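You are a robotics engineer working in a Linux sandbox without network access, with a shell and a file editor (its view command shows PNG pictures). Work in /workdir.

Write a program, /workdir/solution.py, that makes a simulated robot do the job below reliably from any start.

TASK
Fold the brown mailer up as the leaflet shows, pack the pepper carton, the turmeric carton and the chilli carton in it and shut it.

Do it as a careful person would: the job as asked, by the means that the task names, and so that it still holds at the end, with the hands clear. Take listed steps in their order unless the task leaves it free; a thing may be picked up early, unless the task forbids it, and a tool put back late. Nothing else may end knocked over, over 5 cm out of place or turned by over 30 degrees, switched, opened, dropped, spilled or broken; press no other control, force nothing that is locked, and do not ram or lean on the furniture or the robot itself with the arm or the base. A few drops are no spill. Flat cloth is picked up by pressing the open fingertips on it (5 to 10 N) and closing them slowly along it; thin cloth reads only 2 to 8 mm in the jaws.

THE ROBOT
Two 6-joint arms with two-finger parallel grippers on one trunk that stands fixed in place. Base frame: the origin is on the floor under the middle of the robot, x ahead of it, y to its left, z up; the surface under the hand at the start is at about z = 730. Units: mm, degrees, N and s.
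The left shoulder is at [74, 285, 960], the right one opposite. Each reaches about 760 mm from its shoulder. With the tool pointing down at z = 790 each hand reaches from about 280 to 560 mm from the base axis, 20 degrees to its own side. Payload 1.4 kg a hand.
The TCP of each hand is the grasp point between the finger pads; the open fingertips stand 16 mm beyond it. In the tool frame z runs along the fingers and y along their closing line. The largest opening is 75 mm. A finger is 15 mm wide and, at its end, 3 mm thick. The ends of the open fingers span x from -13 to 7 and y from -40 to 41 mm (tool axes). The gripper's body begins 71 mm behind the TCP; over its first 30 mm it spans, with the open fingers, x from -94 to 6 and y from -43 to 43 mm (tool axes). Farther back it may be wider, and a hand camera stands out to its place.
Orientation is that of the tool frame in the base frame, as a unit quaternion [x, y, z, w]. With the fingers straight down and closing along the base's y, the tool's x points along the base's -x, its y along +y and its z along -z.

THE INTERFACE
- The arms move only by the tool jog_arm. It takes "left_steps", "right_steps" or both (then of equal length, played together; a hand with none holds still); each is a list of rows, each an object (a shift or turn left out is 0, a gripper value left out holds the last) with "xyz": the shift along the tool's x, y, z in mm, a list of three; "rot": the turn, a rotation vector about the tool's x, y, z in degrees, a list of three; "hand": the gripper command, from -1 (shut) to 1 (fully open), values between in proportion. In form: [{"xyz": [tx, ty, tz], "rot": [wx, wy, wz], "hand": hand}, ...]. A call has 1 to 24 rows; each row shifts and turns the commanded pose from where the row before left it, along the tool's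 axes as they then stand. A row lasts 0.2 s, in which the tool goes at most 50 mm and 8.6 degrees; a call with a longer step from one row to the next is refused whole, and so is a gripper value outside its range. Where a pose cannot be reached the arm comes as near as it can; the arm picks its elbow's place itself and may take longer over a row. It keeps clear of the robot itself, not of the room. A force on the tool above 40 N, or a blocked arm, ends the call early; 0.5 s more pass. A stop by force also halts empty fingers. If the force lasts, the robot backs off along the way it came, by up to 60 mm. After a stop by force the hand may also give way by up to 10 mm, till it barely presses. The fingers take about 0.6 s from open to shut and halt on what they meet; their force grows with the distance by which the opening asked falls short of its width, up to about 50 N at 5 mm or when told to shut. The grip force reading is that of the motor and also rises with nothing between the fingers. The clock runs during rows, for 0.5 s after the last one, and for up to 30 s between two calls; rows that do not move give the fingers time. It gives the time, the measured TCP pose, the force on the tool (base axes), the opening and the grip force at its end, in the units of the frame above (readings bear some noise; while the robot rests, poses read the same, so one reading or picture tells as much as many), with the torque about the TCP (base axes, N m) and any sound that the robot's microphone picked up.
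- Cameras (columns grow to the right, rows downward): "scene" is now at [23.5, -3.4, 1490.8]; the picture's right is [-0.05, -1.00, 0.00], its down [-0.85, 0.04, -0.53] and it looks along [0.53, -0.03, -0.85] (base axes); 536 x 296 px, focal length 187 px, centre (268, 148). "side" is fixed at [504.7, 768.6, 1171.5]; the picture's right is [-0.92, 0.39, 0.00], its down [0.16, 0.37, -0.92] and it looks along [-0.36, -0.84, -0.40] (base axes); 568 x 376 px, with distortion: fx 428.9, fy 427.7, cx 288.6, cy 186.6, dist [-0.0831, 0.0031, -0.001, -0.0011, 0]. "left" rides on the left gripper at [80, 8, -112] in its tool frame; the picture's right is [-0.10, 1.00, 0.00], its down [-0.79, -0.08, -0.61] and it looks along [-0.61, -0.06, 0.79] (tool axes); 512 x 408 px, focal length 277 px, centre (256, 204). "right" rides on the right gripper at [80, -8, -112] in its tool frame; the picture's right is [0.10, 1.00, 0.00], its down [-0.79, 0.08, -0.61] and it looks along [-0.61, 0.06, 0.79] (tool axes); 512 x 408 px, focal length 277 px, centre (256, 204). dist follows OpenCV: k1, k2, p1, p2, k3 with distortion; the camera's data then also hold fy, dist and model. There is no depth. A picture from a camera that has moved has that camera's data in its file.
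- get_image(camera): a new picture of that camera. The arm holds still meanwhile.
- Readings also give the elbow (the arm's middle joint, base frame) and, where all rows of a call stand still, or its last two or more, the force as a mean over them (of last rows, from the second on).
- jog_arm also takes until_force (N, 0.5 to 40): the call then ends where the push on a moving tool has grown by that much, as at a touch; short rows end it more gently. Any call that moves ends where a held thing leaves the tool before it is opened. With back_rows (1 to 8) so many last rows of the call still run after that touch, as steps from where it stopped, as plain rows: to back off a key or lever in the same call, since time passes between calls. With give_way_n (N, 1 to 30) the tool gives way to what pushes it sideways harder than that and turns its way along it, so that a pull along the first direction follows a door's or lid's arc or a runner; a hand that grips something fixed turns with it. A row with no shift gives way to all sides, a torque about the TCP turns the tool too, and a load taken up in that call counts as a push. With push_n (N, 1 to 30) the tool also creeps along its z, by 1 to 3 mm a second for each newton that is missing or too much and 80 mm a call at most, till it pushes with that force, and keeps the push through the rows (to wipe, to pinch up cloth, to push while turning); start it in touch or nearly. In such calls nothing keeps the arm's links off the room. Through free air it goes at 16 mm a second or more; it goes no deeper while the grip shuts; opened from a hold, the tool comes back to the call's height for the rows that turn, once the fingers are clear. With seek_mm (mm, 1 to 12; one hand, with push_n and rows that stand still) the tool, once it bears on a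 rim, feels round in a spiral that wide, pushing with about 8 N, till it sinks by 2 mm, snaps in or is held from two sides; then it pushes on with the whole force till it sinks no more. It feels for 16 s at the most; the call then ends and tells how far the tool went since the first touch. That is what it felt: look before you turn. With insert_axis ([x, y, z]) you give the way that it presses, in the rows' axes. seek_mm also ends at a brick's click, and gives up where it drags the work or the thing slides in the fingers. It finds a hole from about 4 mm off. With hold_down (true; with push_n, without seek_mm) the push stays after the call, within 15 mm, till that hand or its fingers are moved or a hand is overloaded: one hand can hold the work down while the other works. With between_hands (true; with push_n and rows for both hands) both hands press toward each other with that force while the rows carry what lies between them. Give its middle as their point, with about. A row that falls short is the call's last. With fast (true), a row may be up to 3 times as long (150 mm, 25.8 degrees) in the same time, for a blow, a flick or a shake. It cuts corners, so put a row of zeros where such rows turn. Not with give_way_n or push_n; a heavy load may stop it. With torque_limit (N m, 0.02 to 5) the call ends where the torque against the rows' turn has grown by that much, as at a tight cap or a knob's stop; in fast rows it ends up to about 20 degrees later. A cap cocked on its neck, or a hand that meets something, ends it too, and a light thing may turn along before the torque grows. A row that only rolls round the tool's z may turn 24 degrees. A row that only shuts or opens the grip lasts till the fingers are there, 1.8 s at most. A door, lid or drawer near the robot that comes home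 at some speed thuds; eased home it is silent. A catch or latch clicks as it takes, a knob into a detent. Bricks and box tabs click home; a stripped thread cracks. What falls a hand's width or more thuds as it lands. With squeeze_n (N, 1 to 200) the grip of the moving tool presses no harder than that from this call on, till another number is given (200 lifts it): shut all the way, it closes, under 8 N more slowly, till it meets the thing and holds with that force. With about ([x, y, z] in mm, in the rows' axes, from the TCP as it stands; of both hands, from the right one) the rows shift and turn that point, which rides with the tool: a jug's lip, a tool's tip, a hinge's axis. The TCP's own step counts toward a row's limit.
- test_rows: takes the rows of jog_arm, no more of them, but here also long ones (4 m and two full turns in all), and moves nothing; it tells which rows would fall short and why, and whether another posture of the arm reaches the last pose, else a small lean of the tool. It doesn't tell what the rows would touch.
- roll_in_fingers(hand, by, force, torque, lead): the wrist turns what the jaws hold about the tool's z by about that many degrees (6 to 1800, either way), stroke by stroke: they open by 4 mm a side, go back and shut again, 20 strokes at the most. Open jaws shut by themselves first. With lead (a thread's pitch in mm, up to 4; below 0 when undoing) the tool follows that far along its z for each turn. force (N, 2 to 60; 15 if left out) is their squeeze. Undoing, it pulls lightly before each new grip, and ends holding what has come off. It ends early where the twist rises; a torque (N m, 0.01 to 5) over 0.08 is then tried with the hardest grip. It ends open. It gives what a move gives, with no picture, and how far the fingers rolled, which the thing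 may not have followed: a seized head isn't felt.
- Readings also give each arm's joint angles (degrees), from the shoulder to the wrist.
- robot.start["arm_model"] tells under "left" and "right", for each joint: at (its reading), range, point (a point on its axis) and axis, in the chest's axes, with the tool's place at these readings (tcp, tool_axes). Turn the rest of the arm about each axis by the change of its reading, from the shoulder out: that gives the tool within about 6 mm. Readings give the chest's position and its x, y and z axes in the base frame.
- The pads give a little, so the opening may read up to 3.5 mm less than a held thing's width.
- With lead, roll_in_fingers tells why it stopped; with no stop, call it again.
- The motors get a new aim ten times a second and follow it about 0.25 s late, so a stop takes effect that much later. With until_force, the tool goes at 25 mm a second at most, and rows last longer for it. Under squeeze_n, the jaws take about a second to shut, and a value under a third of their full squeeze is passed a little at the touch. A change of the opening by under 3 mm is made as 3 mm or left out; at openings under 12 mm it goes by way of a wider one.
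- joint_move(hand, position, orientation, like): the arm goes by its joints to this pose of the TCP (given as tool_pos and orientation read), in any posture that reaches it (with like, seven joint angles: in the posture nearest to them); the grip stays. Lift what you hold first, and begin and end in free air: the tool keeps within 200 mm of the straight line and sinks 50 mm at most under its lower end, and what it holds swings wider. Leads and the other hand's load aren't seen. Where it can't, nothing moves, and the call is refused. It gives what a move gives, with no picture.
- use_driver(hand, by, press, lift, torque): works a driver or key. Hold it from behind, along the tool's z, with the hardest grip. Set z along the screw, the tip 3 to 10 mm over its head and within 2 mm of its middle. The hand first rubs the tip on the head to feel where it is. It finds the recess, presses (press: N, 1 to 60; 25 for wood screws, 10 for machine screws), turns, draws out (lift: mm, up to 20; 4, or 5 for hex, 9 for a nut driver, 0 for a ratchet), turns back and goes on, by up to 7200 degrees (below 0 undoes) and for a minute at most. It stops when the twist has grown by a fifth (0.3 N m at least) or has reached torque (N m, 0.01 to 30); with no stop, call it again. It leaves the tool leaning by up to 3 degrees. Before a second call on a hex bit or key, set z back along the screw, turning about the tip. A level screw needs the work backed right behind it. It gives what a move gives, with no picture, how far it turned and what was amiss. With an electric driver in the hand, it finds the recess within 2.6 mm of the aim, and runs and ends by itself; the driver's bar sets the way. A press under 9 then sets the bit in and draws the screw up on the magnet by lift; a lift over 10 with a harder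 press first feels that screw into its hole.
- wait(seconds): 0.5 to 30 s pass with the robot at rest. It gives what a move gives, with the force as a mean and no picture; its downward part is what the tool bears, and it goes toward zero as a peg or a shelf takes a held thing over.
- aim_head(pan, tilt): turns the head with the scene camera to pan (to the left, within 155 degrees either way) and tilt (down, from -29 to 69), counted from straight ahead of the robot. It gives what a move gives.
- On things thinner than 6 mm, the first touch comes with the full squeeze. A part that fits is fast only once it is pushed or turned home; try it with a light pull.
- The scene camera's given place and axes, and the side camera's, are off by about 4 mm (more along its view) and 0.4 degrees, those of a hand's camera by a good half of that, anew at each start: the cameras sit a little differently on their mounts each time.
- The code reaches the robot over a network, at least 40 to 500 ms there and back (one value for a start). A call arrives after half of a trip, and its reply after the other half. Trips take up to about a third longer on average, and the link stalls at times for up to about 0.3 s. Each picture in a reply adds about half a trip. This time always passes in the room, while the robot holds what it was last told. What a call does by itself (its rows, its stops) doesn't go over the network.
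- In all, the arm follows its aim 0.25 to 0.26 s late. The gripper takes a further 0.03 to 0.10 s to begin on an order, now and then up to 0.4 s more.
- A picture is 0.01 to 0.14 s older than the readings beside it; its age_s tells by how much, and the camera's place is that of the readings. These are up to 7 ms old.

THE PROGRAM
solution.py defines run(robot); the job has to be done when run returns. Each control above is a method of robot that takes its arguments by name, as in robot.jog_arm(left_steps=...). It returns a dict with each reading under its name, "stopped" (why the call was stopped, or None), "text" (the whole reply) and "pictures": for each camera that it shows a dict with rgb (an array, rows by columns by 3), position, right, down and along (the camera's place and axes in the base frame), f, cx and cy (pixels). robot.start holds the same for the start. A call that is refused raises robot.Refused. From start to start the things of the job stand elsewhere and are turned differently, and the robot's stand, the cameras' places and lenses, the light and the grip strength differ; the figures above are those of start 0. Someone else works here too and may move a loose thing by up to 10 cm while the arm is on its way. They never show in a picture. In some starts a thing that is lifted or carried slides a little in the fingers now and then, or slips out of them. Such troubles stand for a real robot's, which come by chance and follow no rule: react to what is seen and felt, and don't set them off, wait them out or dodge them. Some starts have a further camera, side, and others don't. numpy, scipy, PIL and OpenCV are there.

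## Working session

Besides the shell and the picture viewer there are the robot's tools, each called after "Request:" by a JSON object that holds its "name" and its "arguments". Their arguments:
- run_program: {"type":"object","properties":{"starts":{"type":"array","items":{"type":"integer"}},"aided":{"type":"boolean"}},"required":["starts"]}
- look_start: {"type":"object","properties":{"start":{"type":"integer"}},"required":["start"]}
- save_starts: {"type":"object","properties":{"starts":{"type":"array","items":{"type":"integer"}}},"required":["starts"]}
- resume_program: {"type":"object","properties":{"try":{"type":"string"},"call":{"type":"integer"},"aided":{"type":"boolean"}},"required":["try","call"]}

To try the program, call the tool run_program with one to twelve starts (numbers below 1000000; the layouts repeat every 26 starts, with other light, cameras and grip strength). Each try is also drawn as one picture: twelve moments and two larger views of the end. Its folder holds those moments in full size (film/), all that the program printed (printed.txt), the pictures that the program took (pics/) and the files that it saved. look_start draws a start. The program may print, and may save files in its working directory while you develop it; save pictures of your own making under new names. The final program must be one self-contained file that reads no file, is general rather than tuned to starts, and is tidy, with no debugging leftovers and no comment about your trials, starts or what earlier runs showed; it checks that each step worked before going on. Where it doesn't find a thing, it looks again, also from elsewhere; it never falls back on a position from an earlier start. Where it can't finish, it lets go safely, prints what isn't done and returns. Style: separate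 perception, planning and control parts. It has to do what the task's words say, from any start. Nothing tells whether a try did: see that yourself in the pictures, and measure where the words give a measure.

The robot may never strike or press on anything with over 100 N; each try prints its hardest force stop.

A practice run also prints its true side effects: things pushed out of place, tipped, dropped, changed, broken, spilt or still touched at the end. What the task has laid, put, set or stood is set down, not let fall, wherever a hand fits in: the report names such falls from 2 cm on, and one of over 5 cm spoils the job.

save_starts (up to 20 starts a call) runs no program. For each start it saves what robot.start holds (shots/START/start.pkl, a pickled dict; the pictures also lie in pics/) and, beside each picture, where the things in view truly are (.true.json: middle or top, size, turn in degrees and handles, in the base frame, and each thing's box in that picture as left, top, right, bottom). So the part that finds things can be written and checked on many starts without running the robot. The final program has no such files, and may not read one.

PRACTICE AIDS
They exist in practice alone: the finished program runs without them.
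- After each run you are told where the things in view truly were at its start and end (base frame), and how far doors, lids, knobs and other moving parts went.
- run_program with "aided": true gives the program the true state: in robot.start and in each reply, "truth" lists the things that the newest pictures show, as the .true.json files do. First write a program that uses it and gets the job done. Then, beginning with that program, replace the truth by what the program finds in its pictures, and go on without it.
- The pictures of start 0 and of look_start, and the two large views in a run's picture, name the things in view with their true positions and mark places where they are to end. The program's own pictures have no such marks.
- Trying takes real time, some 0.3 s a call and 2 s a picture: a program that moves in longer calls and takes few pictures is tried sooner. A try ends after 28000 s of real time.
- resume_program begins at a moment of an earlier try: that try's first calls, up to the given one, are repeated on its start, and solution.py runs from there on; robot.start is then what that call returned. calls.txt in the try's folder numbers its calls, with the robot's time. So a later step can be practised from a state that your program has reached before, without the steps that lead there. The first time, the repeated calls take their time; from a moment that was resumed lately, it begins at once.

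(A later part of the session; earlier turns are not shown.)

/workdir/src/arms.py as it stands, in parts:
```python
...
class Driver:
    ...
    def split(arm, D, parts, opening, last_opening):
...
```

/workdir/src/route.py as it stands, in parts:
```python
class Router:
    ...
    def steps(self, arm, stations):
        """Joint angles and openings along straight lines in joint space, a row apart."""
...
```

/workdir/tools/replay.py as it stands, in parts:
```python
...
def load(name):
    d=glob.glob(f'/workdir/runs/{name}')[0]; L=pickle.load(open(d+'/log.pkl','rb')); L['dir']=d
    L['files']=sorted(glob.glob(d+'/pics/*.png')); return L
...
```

View /workdir/v/r.png

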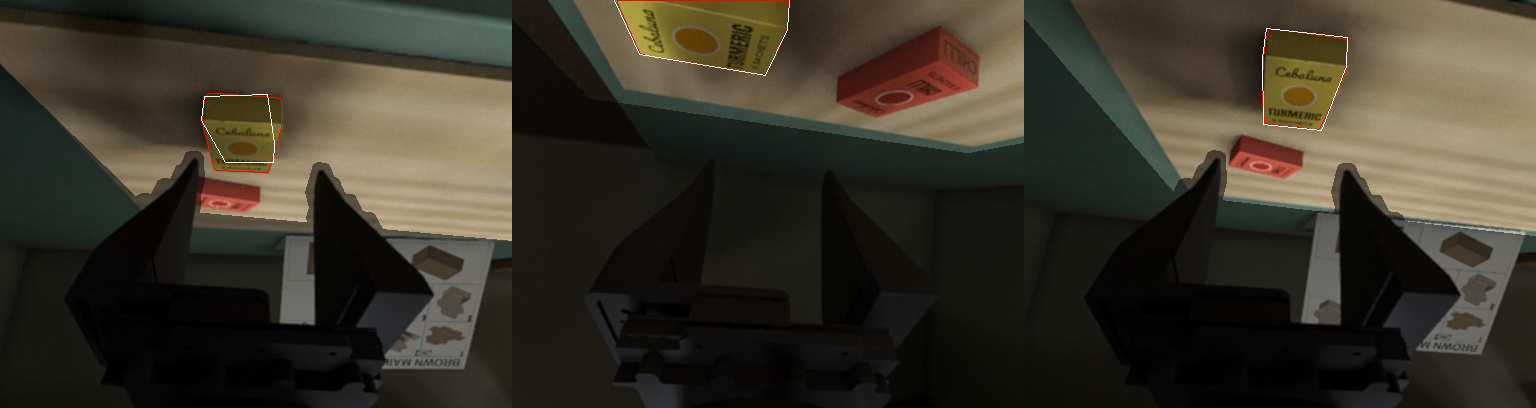

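```bash
cd /workdir; cat > /tmp/q.py <<'E'
import sys; sys.path.insert(0,'/workdir/tools')
from replay import *
L=load('047_start48')
for c in range(106,110):
    e=L['log'][c]; r=e['reply']
    print(c+1,{k:len(v) for k,v in e['args'].items()},r.get('right_tool_pos'),r.get('right_joint angles'),r.get('right_contact_force'),r.get('left_tool_pos'))
E
python3 /tmp/q.py; for n in 44 33 36 46; do echo "-- $n"; sed -n '/folding the ears/,/rolling the side/p' runs/047_start$n/trace.txt | sed 's/action2\///;s/ensure2\///' | grep -v "reach M[-0-9,]*\( tilt[0-9]\)\?$" | cut -c1-170 | awk '/== folding/{k++} k>=1 && k<=3' | head -24; done
```

```text
107 {'left_steps': 5} [520.0, -112.9, 793.9] [5.8, 66.7, 0.0, 60.6, 43.7, 36.2, 12.3] [5.1, 0.2, -1.6] [390.5, 221.5, 753.9]
108 {'right_steps': 17} [387.1, -0.0, 817.5] [28.5, 44.5, 0.0, 89.0, 34.6, 58.5, 34.0] [-1.8, -0.9, -0.6] [390.5, 221.1, 753.9]
109 {'right_steps': 8} [379.1, 8.4, 794.9] [33.5, 47.9, 0.0, 83.7, 40.1, 70.3, 37.5] [3.4, 2.3, 1.7] [391.2, 218.1, 757.0]
110 {'right_steps': 5} [384.5, -8.3, 838.3] [31.7, 42.8, 0.0, 81.7, 47.9, 71.3, 35.7] [0.2, 1.1, -2.1] [391.4, 218.2, 756.9]
-- 44
#106 200s == folding the ears in
#107 208s pinch_wall/reach M377,5,-92 back=96
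#108 211s hold_wall/pinch_wall M379,11,-91 front=89 back=92 |r [ 53 -46  39] F[ 1 -3  2] w2
#109 212s hold_wall/pinch_wall M384,8,-89 |r [ 58 -38  39] F[ 0 -3  1] w2
#110 214s fold_ears/hold_wall M384,7,-89 |r [ 53 -48  38] F[ 1 -1  8] w2
#114 218s look28 ll 0.77 0.2s dM[-4.8 -2.5 -0.5]
#116 227s fold_ears M380,-3,-94 front=93 bearL=52 |l [64 56 14] F[13  1  5] w0
#117 229s fold_ears M371,4,-88 bearL=24 |l [111 -11  42] F[-1  0 -3] w0
#119 239s fold_ears M375,2,-91 fearL=22 back=86 |l [ 44 -41  27] F[-0  2 -1] w0
#120 240s fold_ears M375,3,-91 |l [ 92 -13  76] F[-0  1 -2] w0
#121 243s go_to_view/reach M375,3,-91 lid=7
#124 245s look29 ll 0.81 2.4s dM[-4.6 -3.3 -0.3] front=93:+1 fearL=22:-0 bearL?=24:+1 back=85:-2 wingL=-1:+1
#124 245s == folding the ears in
#126 256s fold_ears M376,3,-90 bearL=171 back=78 |l [51 38 15] F[ 1 -1  3] w0
#127 258s fold_ears M376,4,-90 bearL=90 |l [110 -12  44] F[-1  0 -3] w0
#129 268s fold_ears M376,4,-90 fearL=172 |l [ 46 -34  27] F[-0  4 -1] w0
#130 270s fold_ears M376,4,-90 fearL=91 |l [ 92 -10  74] F[-2  4 -0] w0
#134 275s look30 ll 0.77 3.0s dM[-5.8 -3.2  0. ] front=92:-25 fearL=91:-1 bearL?=90:+1 back=78:-2 wingL=-1:+1
#134 275s == folding the ears in
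#135 280s withdraw/shift M380,3,-88 front=72 |r [ 91 -39  76] F[-2  2 -2] w40
#137 285s hold_wall/pinch_wall M375,-1,-90 tilt1 front=89 back=80 |l [ 54 -46  39] F[ 1 -3  1] w1
#138 286s hold_wall/pinch_wall M384,-5,-90 tilt1 |l [ 49 -37  39] F[ 1 -2  1] w1
#139 287s fold_ears/hold_wall M384,-5,-90 |l [ 55 -47  36] F[ 0  0 12] w1
#143 291s look31 rr 0.84 0.9s dM[-4.3 -4.  -0.1] front=90:+0
-- 33
#114 196s == folding the ears in
#115 205s pinch_wall/reach M367,-20,-90 back=97
#116 208s hold_wall/pinch_wall M368,-19,-90 tilt2 back=92 front=88 |r [ 55 -47  37] F[ 0 -2  0] w2
#117 208s hold_wall/pinch_wall M374,-21,-90 tilt2 |r [ 57 -40  38] F[ 1 -2  1] w1
#118 209s fold_ears/hold_wall M371,-24,-90 front=90 |r [ 58 -49  35] F[ 1 -2  3] w2
#122 213s look26 ll 0.82 0.2s dM[ 3.7 -0.8  0.1] fearL=-5:+5 fearR=-5:+5
#124 222s fold_ears M362,-33,-93 bearL=46 front=93 |l [61 53 16] F[9 1 5] w0
#125 224s fold_ears M355,-26,-88 bearL=20 |l [112 -10  43] F[-1  0 -3] w0
#127 233s fold_ears M363,-30,-92 fearL=23 back=82 |l [ 46 -40  28] F[ 2 -2  1] w0
#128 235s fold_ears M363,-30,-92 |l [ 94 -10  75] F[-0  0 -2] w0
#132 240s look27 ll 0.86 2.9s dM[ 2.9 -0.4  0.2] bearL?=20:+1 wingL=-0:-0 fearL=23:-0 back=82:-1 fearR=-5:+4 front=93:+1
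#132 240s == folding the ears in
#134 251s fold_ears M366,-29,-91 bearL=172 back=76 |l [51 39 15] F[ 1 -1  2] w0
#135 253s fold_ears M366,-29,-91 bearL=90 |l [111  -9  44] F[-2  0 -3] w0
#136 258s fold_ears/reach M366,-28,-91 bearR=-20
#137 263s fold_ears M365,-28,-90 fearL=172 |l [ 45 -34  25] F[-1  4 -0] w0
#138 264s fold_ears M365,-27,-90 fearL=90 |l [ 94 -11  73] F[ 0  1 -2] w0
#142 269s look28 ll 0.86 2.4s dM[ 3.6 -1.  -0.6] bearL?=90:+1 wingL=-0:+0 fearL=90:+1 back=76:-0 fearR=-5:+4 front=92:+1
#142 269s == folding the ears in
#143 273s withdraw/shift M370,-26,-89 back=77 front=72 |r [ 82 -38  76] F[-1  1 -2] w40
#145 278s hold_wall/pinch_wall M365,-29,-91 tilt2 back=79 front=88 |l [ 55 -45  38] F[ 1 -3  1] w1
#146 279s hold_wall/pinch_wall M372,-25,-90 tilt1 |l [ 59 -39  38] F[-1 -1 -1] w1
#147 280s fold_ears/hold_wall M371,-23,-90 front=90 |l [ 57 -48  35] F[-0  1  5] w1
#151 284s look29 rr 0.87 0.6s dM[ 4.4 -0.4 -0.3] fearR=-5:+4 front=90:+1
-- 36
#115 240s == folding the ears in
#116 250s pinch_wall/reach M371,-24,-91 back=98
#117 254s hold_wall/pinch_wall M371,-23,-91 tilt2 front=88 back=94 |r [ 56 -46  36] F[-0 -1  0] w1
#118 255s hold_wall/pinch_wall M378,-26,-90 tilt2 |r [ 59 -39  36] F[ 1 -2  0] w1
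#119 256s fold_ears/hold_wall M376,-28,-90 tilt1 front=90 |r [ 58 -47  33] F[-1  2  1] w1
#123 261s look28 ll 0.82 0.3s dM[-4.4 -3.5  0.2] fearR=-6:+6
#125 271s fold_ears M358,-34,-91 front=95 bearL=43 |l [57 50 17] F[6 1 3] w0
#126 273s fold_ears M363,-28,-89 front=92 bearL=14 |l [111  -9  43] F[-0 -0 -3] w0
#127 279s fold_ears/reach M366,-28,-89 back=92
#128 284s fold_ears M374,-34,-92 back=86 fearL=172 |l [ 46 -37  26] F[2 1 1] w0
#129 286s fold_ears M373,-34,-91 fearL=91 |l [ 94 -13  75] F[-0  0 -1] w0
#133 292s look29 ll 0.85 3.0s dM[-2.5 -2.9  0.3] fearR=-6:+6 front=91:+1 back=86:-1 fearL=91:-1 wingL=-1:-1 bearL?=14:-0
#133 292s == folding the ears in
#135 304s fold_ears M375,-33,-91 front=90 back=79 bearL=172 |l [51 39 14] F[ 1 -1  2] w0
#136 306s fold_ears M375,-33,-91 bearL=92 |l [112 -10  44] F[ 0  1 -1] w0
#137 311s go_to_view/reach M375,-33,-91 bearR=-27
#140 314s look30 ll 0.88 1.9s dM[-3.9 -3.7  0.4] fearR=-6:+6 back=79:-0 wingL=-1:-0 bearL?=92:-0
#140 314s == folding the ears in
#141 319s withdraw/shift M377,-33,-90 front=69 |r [ 79 -45  74] F[-1  2 -1] w40
#143 325s hold_wall/pinch_wall M373,-38,-92 tilt1 front=89 back=82 |l [ 55 -46  38] F[ 1 -3  1] w1
#144 326s hold_wall/pinch_wall M376,-31,-91 |l [ 61 -45  37] F[-2  0 -0] w1
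#145 327s fold_ears/hold_wall M376,-31,-91 |l [ 56 -47  35] F[ 0  0 10] w1
#149 332s look31 rr 0.82 0.7s dM[-2.9 -4.7  0.2] fearR=-6:+5 front=90:+1
#151 342s fold_ears M376,-31,-91 bearR=172 back=80 |r [51 39 13] F[ 1 -1  3] w0
-- 46
#96 188s == folding the ears in
#98 198s hold_wall/pinch_wall M386,52,-92 tilt1 front=88 back=96 |r [ 56 -45  37] F[ 1 -2  1] w1
#99 199s hold_wall/pinch_wall M397,45,-89 tilt1 |r [ 64 -32  36] F[ 3 -3  2] w1
#100 200s fold_ears/hold_wall M396,43,-90 |r [ 57 -46  34] F[0 1 3] w1
#104 205s look27 ll 0.85 0.2s dM[-4.4 -1.1  0.4] fearR=-5:+5
#106 213s fold_ears M385,36,-92 bearL=45 front=94 back=93 |l [61 53 16] F[8 1 3] w0
#107 215s fold_ears M376,45,-88 tilt1 outerL=-2 bearL=13 |l [113  -8  42] F[-0 -0 -4] w0
#109 225s fold_ears M394,37,-91 outerL=0 fearL=22 wingL=106 front=91 back=68 bearR=-13 |l [ 44 -37  27] F[1 3 3] w0
#110 227s fold_ears M394,38,-91 wingL=54 bearR=-24 |l [ 93 -13  76] F[-1  4 -0] w0
#111 230s go_to_view/reach M394,38,-91 back=78 lid=12
#114 232s look28 ll 0.82 2.6s dM[-3.9 -0.3  0.3] fearL=22:-0 bearL?=13:-1 wingL=54:-30 front=91:+1 back=78:+0 fearR=-5:+5 bearR=-25:-7
#114 232s == folding the ears in
#116 244s fold_ears M395,39,-91 bearL=172 back=76 |l [52 38 15] F[ 1 -1  3] w0
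#117 246s fold_ears M395,39,-91 bearL=91 |l [111 -10  43] F[-1 -0 -2] w0
#118 251s fold_ears/reach M395,39,-90 back=78
#119 256s fold_ears M395,40,-90 fearL=172 wingL=136 |l [ 44 -36  26] F[1 0 1] w0
#120 258s fold_ears M395,40,-90 fearL=90 wingL=72 |l [ 92 -10  73] F[-1  1 -2] w0
#121 260s go_to_view/reach M395,40,-90 lid=9
#124 262s look29 ll 0.83 3.2s dM[-2.3 -0.9 -0.1] fearL=90:-2 bearL?=91:-2 wingL=72:-45 front=91:+1 back=78:-1 fearR=-5:+5 bearR=-25:-7
#124 262s == folding the ears in
#125 268s withdraw/shift M395,40,-90 front=69 |r [ 87 -44  75] F[-2  3 -1] w40
#127 274s hold_wall/pinch_wall M396,36,-91 front=90 back=81 |l [ 55 -45  38] F[ 1 -3  1] w2
#128 275s hold_wall/pinch_wall M396,37,-91 |l [ 55 -45  38] F[ 1 -3  2] w2
#129 276s fold_ears/hold_wall M396,37,-90 |l [ 56 -46  36] F[ 0 -3 10] w2
```

```bash
cd /workdir; cat > tools/steps.py <<'E'
# true angles at the start of each step:  steps.py RUN names...
import sys,glob,re
for d in sorted(glob.glob(f'/workdir/runs/{sys.argv[1]}_*')):
    ang={}; out=[]
    for line in open(d+'/trace.txt'):
        if ' == ' in line:
            w=line.split('== ')[1].split()
            if w[0] in sys.argv[2].split(',') or w[2 if len(w)>2 else 0] in sys.argv[2].split(','): out.append(w[0][:4]+':'+'/'.join(str(ang.get(n,0)) for n in sys.argv[3:]))
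        elif ' look' not in line[:16]:
            for n,v in re.findall(r' (\w+)=(-?\d+)(?= |$)',line.rstrip()): ang[n]=int(v)
    print(d[-7:],' '.join(out))
E
python3 tools/steps.py 047 ears,rolling,standing,packing back lid; for n in 31 39 28; do sed -n '/folding the back wall/,/folding the ears/p' runs/047_start$n/trace.txt | sed 's/action2\///;s/ensure2\///' | grep -v "reach M[-0-9,]*\( tilt[0-9]\)\?$" | cut -c1-150;  sed -n '/folding the ears/,$p' runs/047_start$n/trace.txt | grep "fold_ears M" | head -2 | sed 's/ensure2\///'; done
```

```text
start28 fold:159/9 fold:79/9 roll:75/9 stan:75/9 roll:88/-4 pack:88/-4 pack:88/-4 pack:88/-4
start29 fold:158/8 fold:77/8 roll:73/8 stan:73/8 roll:88/-6 pack:88/-6 pack:88/-6 pack:88/-6
start31 fold:158/8 fold:79/8 roll:74/8 stan:74/8 roll:88/-4 pack:88/-4 pack:88/-4 pack:88/-4 pack:89/-1
start32 fold:159/8 fold:78/8 roll:74/8 stan:74/8 roll:88/-4 pack:88/-4 pack:89/-4 pack:89/-4
start33 fold:157/12 fold:82/12 fold:76/12 roll:74/12 stan:74/12 roll:88/-3 pack:88/-3 pack:90/-3 pack:90/-5 pack:90/-3
start36 fold:160/9 fold:86/9 fold:79/9 roll:80/9 stan:80/9 roll:88/-4 pack:88/-4 pack:88/-4
start39 fold:157/8 fold:78/8 roll:73/8 stan:73/8 roll:88/-4 pack:88/-4 pack:88/-5 pack:88/-5
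start40 fold:158/9 fold:78/9 roll:74/9 stan:74/9 roll:88/-5 pack:88/-5 pack:88/-5 pack:88/-5
start41 fold:158/9 fold:77/9 roll:74/9 stan:74/9 roll:88/-4 pack:88/-4 pack:88/-4 pack:88/-4
start44 fold:157/9 fold:86/7 fold:78/7 roll:77/7 stan:77/7 roll:88/-4 pack:88/-4 pack:88/-4 pack:89/-4
start46 fold:162/8 fold:78/12 fold:78/9 roll:77/9 stan:77/9 roll:88/-4 stan:88/-4 pack:88/-3 pack:88/-3
start48 fold:78/9 fold:77/0 fold:58/0 fold:57/0 roll:57/0 stan:57/0 roll:76/-3 stan:76/-3
#90 141s == folding the back wall up
#92 147s fold_back/press M391,49,-91 |l [165  -5  -3] F[ 6 -3 27] w53
#93 151s fold_back M391,48,-91 back=130 |r [55 -0 57] F[-1  4 -1] w0
#94 153s fold_back M391,48,-91 bearL=-13 back=150 lid=24 bearR=-13 wingR=17 |r [ 54 -12  25] F[ 1  2 15] w0
#96 172s fold_back M391,47,-91 bearL=-27 back=158 front=34 lid=14 fearR=-5 bearR=-27 |r [135  78  46] F[-1  2 -1] w0
#97 173s withdraw/shift M390,50,-91 |l [191  -1  37] F[-1  0 -1] w54
#98 177s go_to_view/reach M390,50,-91 front=56 lid=8
#100 177s look26 rl 0.86 2.1s dM[-1.3 -0.4  0. ] bearL=-27:+0 back?=158:-62 front=56:+0 lid=8:+2 fearR=-5:+5 bearR=-27:+1 wingR=17:-1
#100 177s == folding the ears in
#110 203s action2/fold_ears M399,49,-89 bearL=171 back=79 |l [51 37 16] F[ 1 -1  2] w0
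#111 205s action2/fold_ears M399,49,-89 bearL=89 |l [112 -11  44] F[-1  1 -2] w0
#86 155s == folding the back wall up
#88 163s fold_back/press M370,-23,-91 topL=-1 |l [165  -6  -3] F[ 7 -1 28] w54
#89 167s fold_back M370,-23,-91 back=129 |r [54  2 58] F[ 0  5 -1] w0
#90 170s fold_back M370,-24,-91 bearL=-13 back=150 lid=23 bearR=-13 wingR=16 |r [ 54 -10  25] F[ 3 -1 15] w0
#92 188s fold_back M370,-25,-91 fearL=-4 bearL=-24 back=157 fearR=-4 lid=13 bearR=-24 |r [135  82  48] F[-0 -6  3] w0
#93 190s withdraw/shift M369,-22,-91 |l [192  -0  39] F[-0  2 -1] w54
#94 193s go_to_view/reach M369,-22,-91 front=58 lid=8
#96 193s look24 rl 0.81 1.4s dM[-4.9  1.2  0.2] bearL=-24:+1 front=58:+0 back?=157:-63 fearR=-4:+5 lid=8:+3 bearR=-24:+1 wingR=16:-1
#96 193s == folding the ears in
#106 220s action2/fold_ears M379,-18,-90 bearL=172 back=78 |l [50 37 15] F[ 1 -1  3] w0
#107 222s action2/fold_ears M379,-18,-90 bearL=90 |l [112 -10  43] F[-1  0 -4] w0
#94 148s == folding the back wall up
#96 154s fold_back/press M385,8,-91 |l [168  -5  -3] F[ 5  2 21] w54
#97 158s fold_back M386,7,-91 back=131 lid=2 |r [54  0 57] F[ 0  2 -1] w0
#98 161s fold_back M386,7,-91 front=37 bearL=-14 back=151 lid=24 bearR=-14 wingR=17 |r [ 54 -13  24] F[ 4 -2 17] w0
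#100 179s fold_back M386,6,-90 front=31 bearL=-29 fearR=-7 back=159 lid=14 bearR=-29 |r [133  78  45] F[-0 -3 -0] w0
#101 181s withdraw/shift M384,9,-91 |l [194  -1  39] F[-0  0 -1] w54
#102 184s go_to_view/reach M384,9,-91 front=53 lid=9
#104 184s look26 rl 0.82 2.2s dM[-1.5 -7.5  0.2] front=53:+0 bearL=-29:+0 fearR=-6:+5 back?=159:-62 lid=9:+2 bearR=-29:+1 wingR=17:-0
#104 184s == folding the ears in
#114 211s action2/fold_ears M390,3,-90 bearL=172 back=79 |l [53 38 17] F[ 1 -1  3] w0
#115 213s action2/fold_ears M390,3,-90 bearL=90 |l [113 -11  45] F[ 0  1 -3] w0
```

```bash
cd /workdir; cat src/track.py
```

```text
CREASES = [name for name in PANELS if name != 'base']
NUMBER = {name: k for k, name in enumerate(PANELS)}


def lineage(name):
    return [] if name == 'base' else lineage(PANELS[name][0]) + [name]


class Edges:
    """Short straight pieces of the mailer's cut edges and creases, and of the board's rim."""
    SAMPLES = 8
    BOARD = len(PANELS)

    def __init__(self):
        rows = []
        for k, (parent, _, _, outline) in enumerate(PANELS.values()):
            for points in self.pieces(outline, 22):
                along = unit(points[-1] - points[0])
                beside = set(panel_at(points.mean(0) + np.outer([-1, 1], np.cross(along, Z))).tolist()) - {k}
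                if beside <= {-1, NUMBER.get(parent)}:
                    rows.append((points, k, max(beside, default=-1)))
        corners = np.array([[1, 1, 0], [-1, 1, 0], [-1, -1, 0], [1, -1, 0]]) * [*BOARD / 2, 0]
        rows += [(points, self.BOARD, -1) for points in self.pieces(corners, 45)]
        self.points, self.panel, self.mate = map(np.array, zip(*rows))
        self.moved_by = np.array([[crease in lineage(name) for crease in CREASES] for name in [*PANELS, 'base']])[self.panel]

    def pieces(self, outline, longest):
        for a, b in zip(outline, np.roll(outline, -1, 0)):
            count = int(np.ceil(np.linalg.norm(b - a) / longest))
            if np.linalg.norm(b - a) > 8:
                t = (np.arange(count * self.SAMPLES) + 0.5) / (count * self.SAMPLES)
                yield from (a + (b - a) * t[:, None]).reshape(count, -1, 3)


EDGES = Edges()


def covered(points, eye, frames, exempt=lambda panel: False):
    """Which points lie behind a panel of the mailer."""
    hidden = np.zeros(points.shape[:-1], bool)
    way = np.linalg.norm(points - eye, axis=-1)
    for k, T in enumerate(frames):
        p, e = (points - T[:3, 3]) @ T[:3, :3], (eye - T[:3, 3]) @ T[:3, :3]
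        t = p[..., 2] / (p[..., 2] - e[2] + 1e-9)
        hidden |= (t * way > 1.5) & (t < 1) & (panel_at(p + t[..., None] * (e - p)) == k) & np.logical_not(exempt(k))
    return hidden


class Sighting:
    """The pieces of edge that a picture should show, and how strongly it shows an edge at each offset across them."""
    PAD = 9

    def __init__(self, picture, mailer, board, angles, reach, wanted=True):
        self.picture, eye = picture, picture.camera[:3, 3]
        self.frames = np.array([mailer @ F for F in panel_frames(angles).values()] + [board])
        self.reach, index = reach, np.flatnonzero(np.broadcast_to(wanted, len(EDGES.panel)))
        frames, flat = self.frames[EDGES.panel[index]], EDGES.points[index].copy()
        local_eye = np.einsum('nji,nj->ni', frames[:, :3, :3], eye - frames[:, :3, 3])
        on_board, crease = EDGES.panel[index] == EDGES.BOARD, EDGES.mate[index] >= 0
        side_seen = ((local_eye - flat[:, 0]) * np.cross(flat[:, -1] - flat[:, 0], Z)).sum(1) > 0
        flat[..., 2] = np.select([crease, on_board & side_seen], [0.8 * np.sign(local_eye[:, 2]), -BOARD_THICKNESS])[:, None]
        points = flat @ frames[:, :3, :3].transpose(0, 2, 1) + frames[:, None, :3, 3]
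        pixels, depth = picture.project(points)
        own = lambda k: ((EDGES.panel[index] == k) | (EDGES.mate[index] == k))[:, None]
        shown = (picture.sample(picture.free, pixels) > 0.99) & (depth > 30) & ~covered(points, eye, self.frames[:-1], own)
        run = pixels[:, -1] - pixels[:, 0]
        length = np.linalg.norm(run, axis=1)
        keep = (shown.sum(1) >= 5) & (length > 2.5) & (depth.min(1) > 30)
        self.index, self.points, self.on_board = index[keep], points[keep].mean(1), on_board[keep]
        if not keep.any():
            return
        self.pixels, shown, frames = pixels[keep].mean(1), shown[keep], frames[keep]
        self.normals = run[keep] @ [[0, 1], [-1, 0]] / length[keep, None]
        local = apply(inv(picture.camera), self.points)
        slant = (self.normals * local[:, :2]).sum(1) / local[:, 2]
        self.gradient = np.column_stack([self.normals, -slant]) * picture.f / local[:, 2:] @ picture.camera[:3, :3].T
        fold = np.array([0.0] + [angles[name] for name in CREASES] + [0.0])[EDGES.panel[self.index]]
        self.band = crease[keep] & (np.abs(fold) < 25) & (local_eye[keep, 2] > 0)
        in_plane = np.linalg.norm(np.cross(self.gradient, frames[:, :3, 2]), axis=1)
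        self.step = np.where(self.band, np.clip(in_plane, 0.6, 2.5), 1.0)
        self.weight = np.minimum(1, length[keep] * shown.mean(1) / 10) * np.where(self.on_board, 0.5, 1)
        offsets = np.arange(-reach - self.PAD, reach + self.PAD + 1)[:, None, None] * (self.step[:, None] * self.normals)
        grid = pixels[keep][:, None] + offsets.transpose(1, 0, 2)[:, :, None]
        free = picture.sample(picture.free, grid) * shown[:, None]
        profile = (picture.sample(picture.tones, grid) * free[..., None]).sum(2) / (free.sum(2)[..., None] + 1e-6)
        self.table = self.respond(profile, free.sum(2) > 3.5)

    def respond(self, profile, known):
        """Cut edges and folds show as a step or a thin dark line, flat creases as a dark band."""
        span = lambda data, a, b: sum(np.roll(data, -t, 1) for t in range(a, b + 1)) / (b - a + 1)
        light = profile[..., 0]
        step = (span(profile, 1, 2) - span(profile, -2, -1)) / STEP_SCALE
        line = (np.minimum(span(light, 2, 3), span(light, -3, -2)) - light) / LINE_SCALE
        band = ((span(light, 4, 6) + span(light, -6, -4)) / 2 - span(light, -1, 1)
                - 0.3 * np.abs(span(light, 4, 6) - span(light, -6, -4))) / BAND_SCALE
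        power = np.where(self.band[:, None], np.maximum(band, 0) ** 2, (step ** 2).sum(2) + np.maximum(line, 0) ** 2)
        strength = np.log1p(power) * (np.where(self.band[:, None], span(known * 1.0, -6, 6), span(known * 1.0, -3, 3)) > 0.99)
        return np.tanh(np.maximum(strength - span(strength, -5, 5), 0) / PEAK_SCALE)[:, self.PAD:-self.PAD]

    def peaks(self):
        """The offset (pixels) and strength of the likeliest edge across each piece."""
        ticks = np.arange(-self.reach, self.reach + 1)
        best = (self.table * np.exp(-0.5 * (ticks / self.reach) ** 2)).argmax(1)
        near = self.table ** 2 * (np.abs(ticks - ticks[best, None]) <= 2)
        return (near @ ticks) / (near.sum(1) + 1e-9) * self.step, self.table[np.arange(len(best)), best]

    def support(self):
        """How well each piece is borne out close to its expected place."""
        return self.table[:, self.reach - 1:self.reach + 2].max(1)


LINE_SCALE, BAND_SCALE, PEAK_SCALE = 0.025, 0.02, 0.8


def twists(T):
    """Columns of (turn, shift) for a degree about, and a millimetre along, each axis of a frame."""
    turns = T[:3, :3] * np.pi / 180
    return np.block([[turns, np.zeros((3, 3))], [np.cross(T[:3, 3], turns.T).T, T[:3, :3]]])


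def hinge_twist(T, point, axis):
    turn = T[:3, :3] @ axis * np.pi / 180
    return np.r_[turn, np.cross(apply(T, point), turn)]


def joined(sightings, part):
    """One array for the pieces of all pictures."""
    return np.concatenate([part(seen) for seen in sightings] or [[]])


class Tracker:
    """Keeps the mailer's pose, its fold angles and the arms' calibration in step with the pictures (a Kalman filter).

    The state ends with what holds for one look only: how the mailer rocks, and how each hand wobbles."""
    MAILER, BOARD, FOLDS = slice(0, 3), slice(3, 6), slice(6, 22)
    ARM, KEPT, ROCK = {RIGHT: slice(22, 46), LEFT: slice(46, 70)}, slice(0, 70), slice(70, 73)
    LEVEL, UPRIGHT = [3, 4, 2], [0, 1, 5]
    ARM_SPREAD = [0.7] * 3 + [7, 7, 3] + [1.2, 1.5, 1.5, 2.2, 2.2, 2.5] + [0.5, 1.2, 1.2, 1.2, 1.2, 0.7] + [0.3] * 3 + [1.5, 1.5, 2.5]
    ROCK_SPREAD, WOBBLE_SPREAD = [0.7, 0.7, 0.7], [0.25] * 3 + [0.8] * 3
    FINGERTIPS = np.array([[6.3, -39.5, 16.0], [6.3, 39.5, 16.0]])
    UNSURE, BORNE_OUT, WELL_BORNE_OUT = 3.0, 0.6, 0.76

    def __init__(self, arms, world):
        self.arms, self.world = arms, world
        self.cov = np.diag(np.r_[[5, 5, 1.5], [6, 6, 0.7], [0.3] * 16, self.ARM_SPREAD * 2] ** 2)
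        self.random = np.random.default_rng(0)
        self.pictures, self.fits = [], dict.fromkeys(arms, 0)

    def loosened(self, cov, shift, turn, folds):
        more = np.zeros(len(cov))
        more[self.MAILER] = np.square([shift, shift, turn])
        more[self.FOLDS] = np.maximum(np.square([folds.get(name, 0.0) for name in CREASES]) - np.diag(cov)[self.FOLDS], 0)
        return cov + np.diag(more)

    def loosen(self, shift=0.0, turn=0.0, **folds):
        """The mailer may have moved, and these creases turned, by about so much."""
        self.cov = self.loosened(self.cov, shift, turn, folds)

    def settle(self, **folds):
        """These creases are known to be at these angles."""
        self.world.angles.update(folds)
        rows = [self.FOLDS.start + CREASES.index(name) for name in folds]
        self.cov[rows] = self.cov[:, rows] = 0
        self.cov[rows, rows] = 1

    def doubts(self, cov):
        return dict(zip(CREASES, np.sqrt(np.diag(cov)[self.FOLDS])))

    def knows_arms(self, closely=False):
        """Whether both arms have been seen in a first few postures, or in many."""
        return min(self.fits.values()) >= (8 if closely else 2)

    def wobble(self, picture):
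        first = self.ROCK.stop + 6 * self.pictures.index(picture)
        return slice(first, first + 6)

    def gather(self):
        w, x = self.world, np.zeros(self.ROCK.stop + 6 * len(self.pictures))
        x[self.MAILER], x[self.BOARD] = ([*T[:2, 3], heading(T)] for T in (w.mailer, w.board))
        x[self.FOLDS] = [w.angles[name] for name in CREASES]
        for side, arm in self.arms.items():
            x[self.ARM[side]] = arm.errors
        return x

    def adopt(self, x):
        w = self.world
        w.mailer, w.board = level(*x[self.MAILER], BOARD_Z + 1), level(*x[self.BOARD], BOARD_Z)
        w.angles.update(zip(CREASES, x[self.FOLDS]))
        for side, arm in self.arms.items():
            arm.recalibrate(x[self.ARM[side]].copy())
        self.place_cameras(x)

    def place_cameras(self, x):
        for side, arm in self.arms.items():
            arm.set_errors(x[self.ARM[side]])
        for picture in self.pictures:
            if picture.arm:
                picture.follow_arm(x[self.wobble(picture)])

    def sight(self, x, reach, wanted=True):
        """The edges as they would lie in the pictures if the state were x."""
        self.place_cameras(x)
        mailer = level(*x[self.MAILER], BOARD_Z + 1) @ nudge(np.zeros(3), np.insert(x[self.ROCK], [2, 2, 2], 0))
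        model = mailer, level(*x[self.BOARD], BOARD_Z), dict(zip(CREASES, x[self.FOLDS]))
        return [seen for picture in self.pictures if len((seen := Sighting(picture, *model, reach, wanted)).index)]

    def slopes(self, seen):
        """By how many pixels each piece moves across itself for each part of the state."""
        lever, picture = np.column_stack([np.cross(seen.points, seen.gradient), seen.gradient]), seen.picture
        J, on_mailer = np.zeros((len(lever), self.ROCK.stop + 6 * len(self.pictures))), ~seen.on_board[:, None]
        mailer, board = (twists(pose(np.eye(3), T[:3, 3])) for T in seen.frames[[0, -1]])
        J[:, self.MAILER] = lever @ mailer[:, self.LEVEL] * on_mailer
        J[:, self.ROCK] = lever @ twists(seen.frames[0])[:, self.UPRIGHT] * on_mailer
        J[:, self.BOARD] = lever @ board[:, self.LEVEL] * ~on_mailer
        hinges = [hinge_twist(seen.frames[NUMBER[name]], *PANELS[name][1:3]) for name in CREASES]
        J[:, self.FOLDS] = lever @ np.transpose(hinges) * EDGES.moved_by[seen.index]
        if arm := picture.arm:
            q = picture.joints
            links = arm.mount @ np.array(arm.kin.frames(q + arm.offsets(q)))
            joints = np.transpose([hinge_twist(*joint) for joint in zip(links, arm.kin.points, arm.kin.axes)])
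            parts = [twists(pose(np.eye(3), arm.kin.base)), joints, joints * arm.swing(q), twists(picture.camera)]
            J[:, self.ARM[arm.side]] = -lever @ np.hstack(parts)
            J[:, self.wobble(picture)] = -lever @ twists(picture.tool)
        return J

    def search(self, x, cov, wanted):
        """The likeliest state over a wide range, found by drawing ever closer samples."""
        J = joined(self.sight(x, 2, wanted), lambda seen: self.slopes(seen) / seen.step[:, None])
        if len(J) < 8:
            return x
        spread = np.sqrt(np.percentile(((J @ cov) * J).sum(1), 80))
        reach = int(np.clip(3 * spread, 6, 70))
        sightings = self.sight(x, reach, wanted)
        table, weight = joined(sightings, lambda seen: seen.table), joined(sightings, lambda seen: seen.weight)
        values, vectors = np.linalg.eigh(cov)
        root = vectors * np.sqrt(np.maximum(values, 0))
        _, sizes, modes = np.linalg.svd(J @ root, full_matrices=False)
        basis = root @ modes[sizes >= min(0.3 * np.sqrt(len(J)), sizes[0])].T
        moves, rows, ticks = np.float32(J @ basis), np.arange(len(J)), np.arange(-reach, reach + 1)

        def scores(z, width):
            soft = (table[:, :, None] * np.exp(-0.5 * ((ticks[:, None] - ticks) / width) ** 2, dtype=np.float32)).max(1)
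            soft = np.pad((soft - soft.mean(1, keepdims=True) * (reach > 12)) * weight[:, None], ((0, 0), (1, 1)))
            cells = np.clip(np.float32(z) @ moves.T + reach + 1.5, 0, len(ticks) + 1).astype(np.int32)
            return soft[rows, cells].sum(1) - 0.25 * (z ** 2).sum(1)

        z, width = self.random.normal(size=(6000, basis.shape[1])) * 1.2, max(spread / 4, 1.5)
        whitening = 1 / np.sqrt((moves ** 2).mean(0))
        for _ in range(9):
            best = z[np.argsort(scores(z, width))[-40:]]
            z = np.repeat(best, 40, 0)
            z += self.random.normal(size=z.shape) * np.minimum(0.7 * width * whitening, 0.6) * (np.arange(len(z)) % 40 > 0)[:, None]
            width = max(0.72 * width, 1.2)
        return x + basis @ best[-1]

    def scan(self, x, crease, unsure):
        """The angle at which the panels on a crease are borne out best: it may have been missed, but hardly folded much further."""
        k = self.FOLDS.start + CREASES.index(crease)
        others = [n for n, name in enumerate(CREASES) if name in unsure and crease in lineage(name)[:-1]]
        wanted = EDGES.moved_by[:, CREASES.index(crease)] & ~(EDGES.moved_by[:, others].any(1) & (EDGES.mate != NUMBER[crease]))
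        wanted &= (EDGES.panel != NUMBER[crease]) | (EDGES.mate < 0)

        def score(angle):
            sightings = self.sight(np.r_[x[:k], angle, x[k + 1:]], 2, wanted)
            surprise = min(0.25 * ((angle - x[k]) / unsure[crease]) ** 2, 2.0)
            return joined(sightings, lambda seen: (seen.support() - 0.3) * seen.weight).sum() - surprise

        return max([x[k], *np.arange(-46, min(x[k] + 34, 136), 2.0)], key=score)

    def hunt(self, pictures):
        """Places (x, y, yaw) far around the last one at which the mailer's edges lie best on like edges of the pictures."""
        world, yaws = self.world, np.arange(-52, 53, 4.0)
        shifts = np.mgrid[-138:139:6, -138:139:6, :1].reshape(3, -1).T
        scores = np.zeros((len(yaws), len(shifts)))
        for picture in pictures:
            maps = picture.edge_maps()
            for row, yaw in zip(scores, yaws):
                seen = Sighting(picture, world.mailer @ pose(rot(Z, yaw)), world.board, world.angles, 1, EDGES.panel < EDGES.BOARD)
                if len(seen.index):
                    pixels = np.clip(picture.project(seen.points + shifts[:, None])[0] + 0.5, 0, np.array(maps.shape[1::-1]) - 1).astype(int)
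                    ways = np.rint(np.arctan2(*seen.normals.T[::-1]) / np.pi * maps.shape[2]).astype(int) % maps.shape[2]
                    row += maps[pixels[..., 1], pixels[..., 0], ways] @ seen.weight
        for _ in range(3):
            k, n = np.unravel_index(scores.argmax(), scores.shape)
            yield [*(world.mailer[:3, 3] + shifts[n])[:2], heading(world.mailer) + yaws[k]]
            scores[np.ix_(np.abs(yaws - yaws[k]) < 10, np.linalg.norm(shifts - shifts[n], axis=1) < 20)] = -np.inf

    def fingertips(self, picture):
        """Rows of (slopes, miss in pixels) that tie the camera's seat to the open fingertips in its picture."""
        rows, seat = [], slice(self.ARM[picture.arm.side].stop - 6, self.ARM[picture.arm.side].stop)
        for tip in apply(picture.tool, self.FINGERTIPS):
            pixel, _ = picture.project(tip)
            grid = pixel + np.dstack(np.meshgrid(np.arange(-12, 12, 0.25), np.arange(-12, 16, 0.25)))
            light = np.exp(picture.sample(picture.tones, grid)[..., 0])
            dark, bright = np.percentile(light[-16:], 20), np.percentile(light[:12], 5)
            finger = light < (dark + bright) / 2
            top = finger.any(1).argmax()
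            cap = grid[top:top + 8][finger[top:top + 8]]
            if bright > 2 * dark and finger[top:].any(1).all() and 12 < top < 84 and np.ptp(cap[:, 0]) < 9:
                miss = np.array([cap[:, 0].mean(), cap[0, 1]]) - pixel
                J = np.zeros((2, self.ROCK.stop + 6 * len(self.pictures)))
                moved = [picture.camera @ inv(nudge(np.zeros(3), change)) @ inv(picture.camera) for change in np.eye(6)]
                J[:, seat] = np.transpose([picture.project(apply(T, tip))[0] - pixel for T in moved])
                if miss @ np.linalg.solve(J[:, seat] @ self.cov[seat, seat] @ J[:, seat].T + np.eye(2), miss) < 14:
                    rows += zip(J, miss)
        return rows

    def refine(self, prior, x, cov, wanted=True):
        """The state and its covariance after pulling each piece to the edge next to it."""
        after = cov
        for reach in (4, 3, 3):
            sightings = self.sight(x, reach, wanted)
            if not sightings:
                break
            miss, strength = joined(sightings, lambda seen: np.transpose(seen.peaks())).T
            noise = 1.0 + (0.8 * joined(sightings, lambda seen: np.linalg.norm(seen.gradient, axis=1))) ** 2
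            weight = joined(sightings, lambda seen: seen.weight) * np.maximum(strength - 0.15, 0) / (noise + miss ** 2)
            J = joined(sightings, self.slopes)
            for picture in self.pictures:
                for row, off in self.fingertips(picture) if picture.arm and picture.opening > 73 else ():
                    J, miss, weight = np.vstack([J, row]), np.r_[miss, off], np.r_[weight, 0.5]
            after = np.linalg.solve(np.eye(len(x)) + cov @ (J.T * weight) @ J, cov)
            x = prior + after @ (J.T * weight) @ (miss + J @ (x - prior))
        return x, (after + after.T) / 2

    def fit(self, start, doubt):
        """The share of the mailer's edges that the pictures bear out, the state and its covariance, from a first guess."""
        cov = np.diag(np.r_[np.zeros(self.KEPT.stop), self.ROCK_SPREAD, self.WOBBLE_SPREAD * len(self.pictures)] ** 2)
        cov[self.KEPT, self.KEPT] = doubt
        unsure = {name: spread for name, spread in self.doubts(doubt).items() if spread > self.UNSURE}
        loose = EDGES.moved_by[:, [CREASES.index(name) for name in unsure]].sum(1)
        sure = loose <= (np.isin(EDGES.panel, [NUMBER[name] for name in unsure]) & (EDGES.mate >= 0))
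        prior, x = start.copy(), self.search(start, cov, sure)
        if unsure:
            x, _ = self.refine(prior, x, cov, sure)
        for crease in unsure:
            k = self.FOLDS.start + CREASES.index(crease)
            prior[k] = x[k] = self.scan(x, crease, unsure)
        x, cov = self.refine(prior, x, cov)
        self.sightings = self.sight(x, 2)
        weight = joined(self.sightings, lambda seen: seen.weight * ~seen.on_board)
        return joined(self.sightings, Sighting.support) @ weight / (weight.sum() + 3), x, cov[self.KEPT, self.KEPT]

    def update(self, pictures, far=False):
        """Fits the model to pictures, near the last pose or far around it, and keeps a fit that they bear out."""
        self.pictures = pictures
        before = self.gather()
        starts = [np.r_[place, before[self.MAILER.stop:]] for place in self.hunt(pictures)] if far else [before]
        self.share, x, cov = max((self.fit(start, self.cov) for start in starts), key=lambda fit: fit[0])
        if 0.4 < self.share < self.WELL_BORNE_OUT and self.world.angles['front'] > 30:
            refolded = self.fit(x, self.loosened(cov, 1, 0.5, dict.fromkeys(self.world.loose_flaps(), 9)))
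            if refolded[0] > self.share + 0.04:
                self.share, x, cov = refolded
        self.place_cameras(before)
        if self.share < self.BORNE_OUT:
            return False
        for side, arm in self.arms.items():
            self.fits[side] += any(picture.arm is arm for picture in pictures)
        self.cov = cov
        self.adopt(x)
        return True
```

```bash
cd /workdir; f(){ sed -n "/$2/,\$p" runs/047_start$1/trace.txt | sed 's/action2\///;s/ensure2\///' | cut -c1-170 | head -$3; echo; }; f 33 "packing the pepper" 14; f 33 "packing the turmeric" 10; f 36 "packing the pepper" 8; f 46 "packing the pepper" 16;  f 28 "shutting the lid" 60 | grep -v "reach M[-0-9,]*$"
```

```text
#207 402s == packing the pepper carton
#208 408s take_carton/reach M378,-25,-87
#209 411s take_carton/reach M378,-25,-87
#210 411s cartons pepper ~1 at[327. 316.] d[-0.4 -6.6 -1. ]
#211 413s take_carton/reach M378,-25,-87
#212 415s pack/take_carton M378,-25,-87 |l [342 -36   6] F[ 0 -2  1] w38
#213 417s pack M378,-25,-87 |l [341 -34  79] F[-1  0 -2] w38
#214 421s pack/reach M371,-109,-92
#215 421s look35 l 0.30 REJECTED 0.3s
#216 423s go_to_view/reach M373,-108,-90
#218 427s go_to_view/reach M373,-108,-90 back=90
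#219 427s look36 rr 0.40 REJECTED 1.7s
#219 427s look37 rr 0.89 FAR 3.8s dM[ 4.1 -2.2 -0.7] topL=90:-4 wingL=-1:+1 tuck=-0:+4
#219 427s TROUBLE no free way (22 mm short)

#254 487s == packing the turmeric carton
#255 490s take_carton/reach M388,-106,-90
#256 493s take_carton/reach M388,-106,-90
#257 493s cartons turmeric ~1 at[ 538. -318.] d[-1.  -5.8  0.5]
#258 495s take_carton/reach M388,-106,-90
#259 498s pack/take_carton M388,-106,-90 |r [213 147   7] F[-0 -2  1] w36
#260 499s pack M388,-106,-90 |r [213 149  76] F[-0 -0 -2] w36
#261 504s pack/reach M373,-28,-76 lid=-3
#262 504s look42 r 0.15 REJECTED 0.1s
#263 507s go_to_view/reach M379,-33,-81

#206 470s == packing the pepper carton
#207 476s take_carton/reach M383,-31,-87
#208 492s pull_carton/reach M383,-31,-87
#209 492s cartons pepper ~1 at[184. 120.] d[-9.2  3.4  0.2]
#209 492s TROUBLE the pepper carton is out of reach
#210 507s withdraw/shift M383,-31,-87 |l [ 144 -165   73] F[ 0 -1 -1] w45
#211 508s clear_hands/shift M383,-31,-87 |r [210 -41 197] F[-1 -0 -2] w74
#212 510s clear_hands/shift M383,-31,-87 |l [ 144 -165  123] F[-2  2  0] w45

#199 439s == packing the pepper carton
#200 445s take_carton/reach M396,50,-84
#201 450s take_carton/reach M396,50,-84
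#202 450s cartons pepper ~1 at[248. 286.] d[-4.4  3.7  1.5]
#203 452s take_carton/reach M396,50,-84
#204 454s pack/take_carton M396,50,-84 |l [ 248 -126    8] F[-0 -1  1] w38
#205 456s pack M396,50,-84 |l [ 249 -128   78] F[-1  0 -3] w38
#206 460s pack/reach M405,7,-91
#207 460s look37 l 0.30 REJECTED 0.3s
#208 463s go_to_view/reach M405,7,-91
#210 467s go_to_view/reach M405,7,-91
#211 467s look38 rr 0.41 REJECTED 1.8s
#211 467s look39 rr 0.85 FAR 4.2s dM[-3.4 -0.8 -0.4] wingL=103:-48
#212 475s lower_carton/reach M410,-37,-98
#213 476s pack/lower_carton M411,-38,-98 |l [44  4 61] F[-0 -0  6] w38
#213 476s TROUBLE left hand out of reach, approached as far as the arm can

#281 534s == shutting the lid
#283 545s shut_lid/take_lid M394,15,-85 |l [59 46 84] F[ 0 -1  1] w1
#284 546s shut_lid/tilt_lid M388,4,-90 lid=3 |l [59 42 84] F[ 0  2 -0] w1
#288 550s look42 rr 0.81 0.6s dM[-1.4 -7.1 -0. ] topL=90:-5 lid=3:+1 tuck=0:+7
#290 556s shut_lid/fold_wing M387,3,-90 wingR=92 |r [78 16 93] F[ 2  3 -1] w56
#291 559s shut_lid/fold_wing M392,4,-90 wingR=172 |r [56 16 83] F[ 1 -1  6] w4
#292 561s shut_lid/release_lid M391,6,-91 tilt1 |l [129  23 106] F[ 1  0 -1] w56
#296 568s look43 ll 0.88 0.8s dM[-1.9 -8.2  0.3] topL=90:-5 wingR=172:+0 tuck=0:+6
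#298 574s shut_lid/fold_wing M392,6,-91 wingL=88 |l [79 13 96] F[ 1 -0  0] w56
#299 577s shut_lid/fold_wing M395,5,-92 wingL=172 |l [57 14 86] F[ 0 -2  5] w4
#300 580s shut_lid/release_lid M394,6,-92 wingL=92 |l [130  22 106] F[-2 -3  0] w56
#301 581s shut_lid/tilt_lid M394,5,-92 tilt1 lid=26 |r [56 30 81] F[1 0 5] w4
#302 585s go_to_view/reach M395,5,-92 tilt1 back=91
#304 587s go_to_view/reach M395,5,-92 tilt1
#305 587s look44 ll 0.88 1.0s dM[-1.1 -7.2 -0.1] topL=90:-5 wingL=92:+0 lid=26:-1 tuck=0:+4
#306 591s shut_lid/reach M396,5,-92 tilt1
#307 593s shut_lid M399,3,-92 lid=28 tuck=100 |l [ 14 -18 111] F[ 0 -5  3] w44
#308 594s shut_lid M402,2,-93 |l [ 13 -21 110] F[-2  4  1] w36
#309 597s shut_lid/release_lid M402,2,-93 wingR=103 |r [130   6  92] F[-2 -0 -2] w56
#311 603s shut_lid M405,0,-93 lid=68 tuck=92 |l [ 11 -39  56] F[1 0 3] w36
#312 606s shut_lid M403,1,-93 lid=86 tuck=52 |l [ 14 -57  58] F[ 2 -3  4] w50
#313 608s withdraw/shift M391,18,-93 lid=46 |l [ 62  -5 157] F[-1  0 -2] w50
#317 612s look45 rl 0.91 1.1s dM[-1.3 -7.6 -0.2] topL=90:-5 lid=46:-2 wingR=103:-4 tuck=52:+5
```

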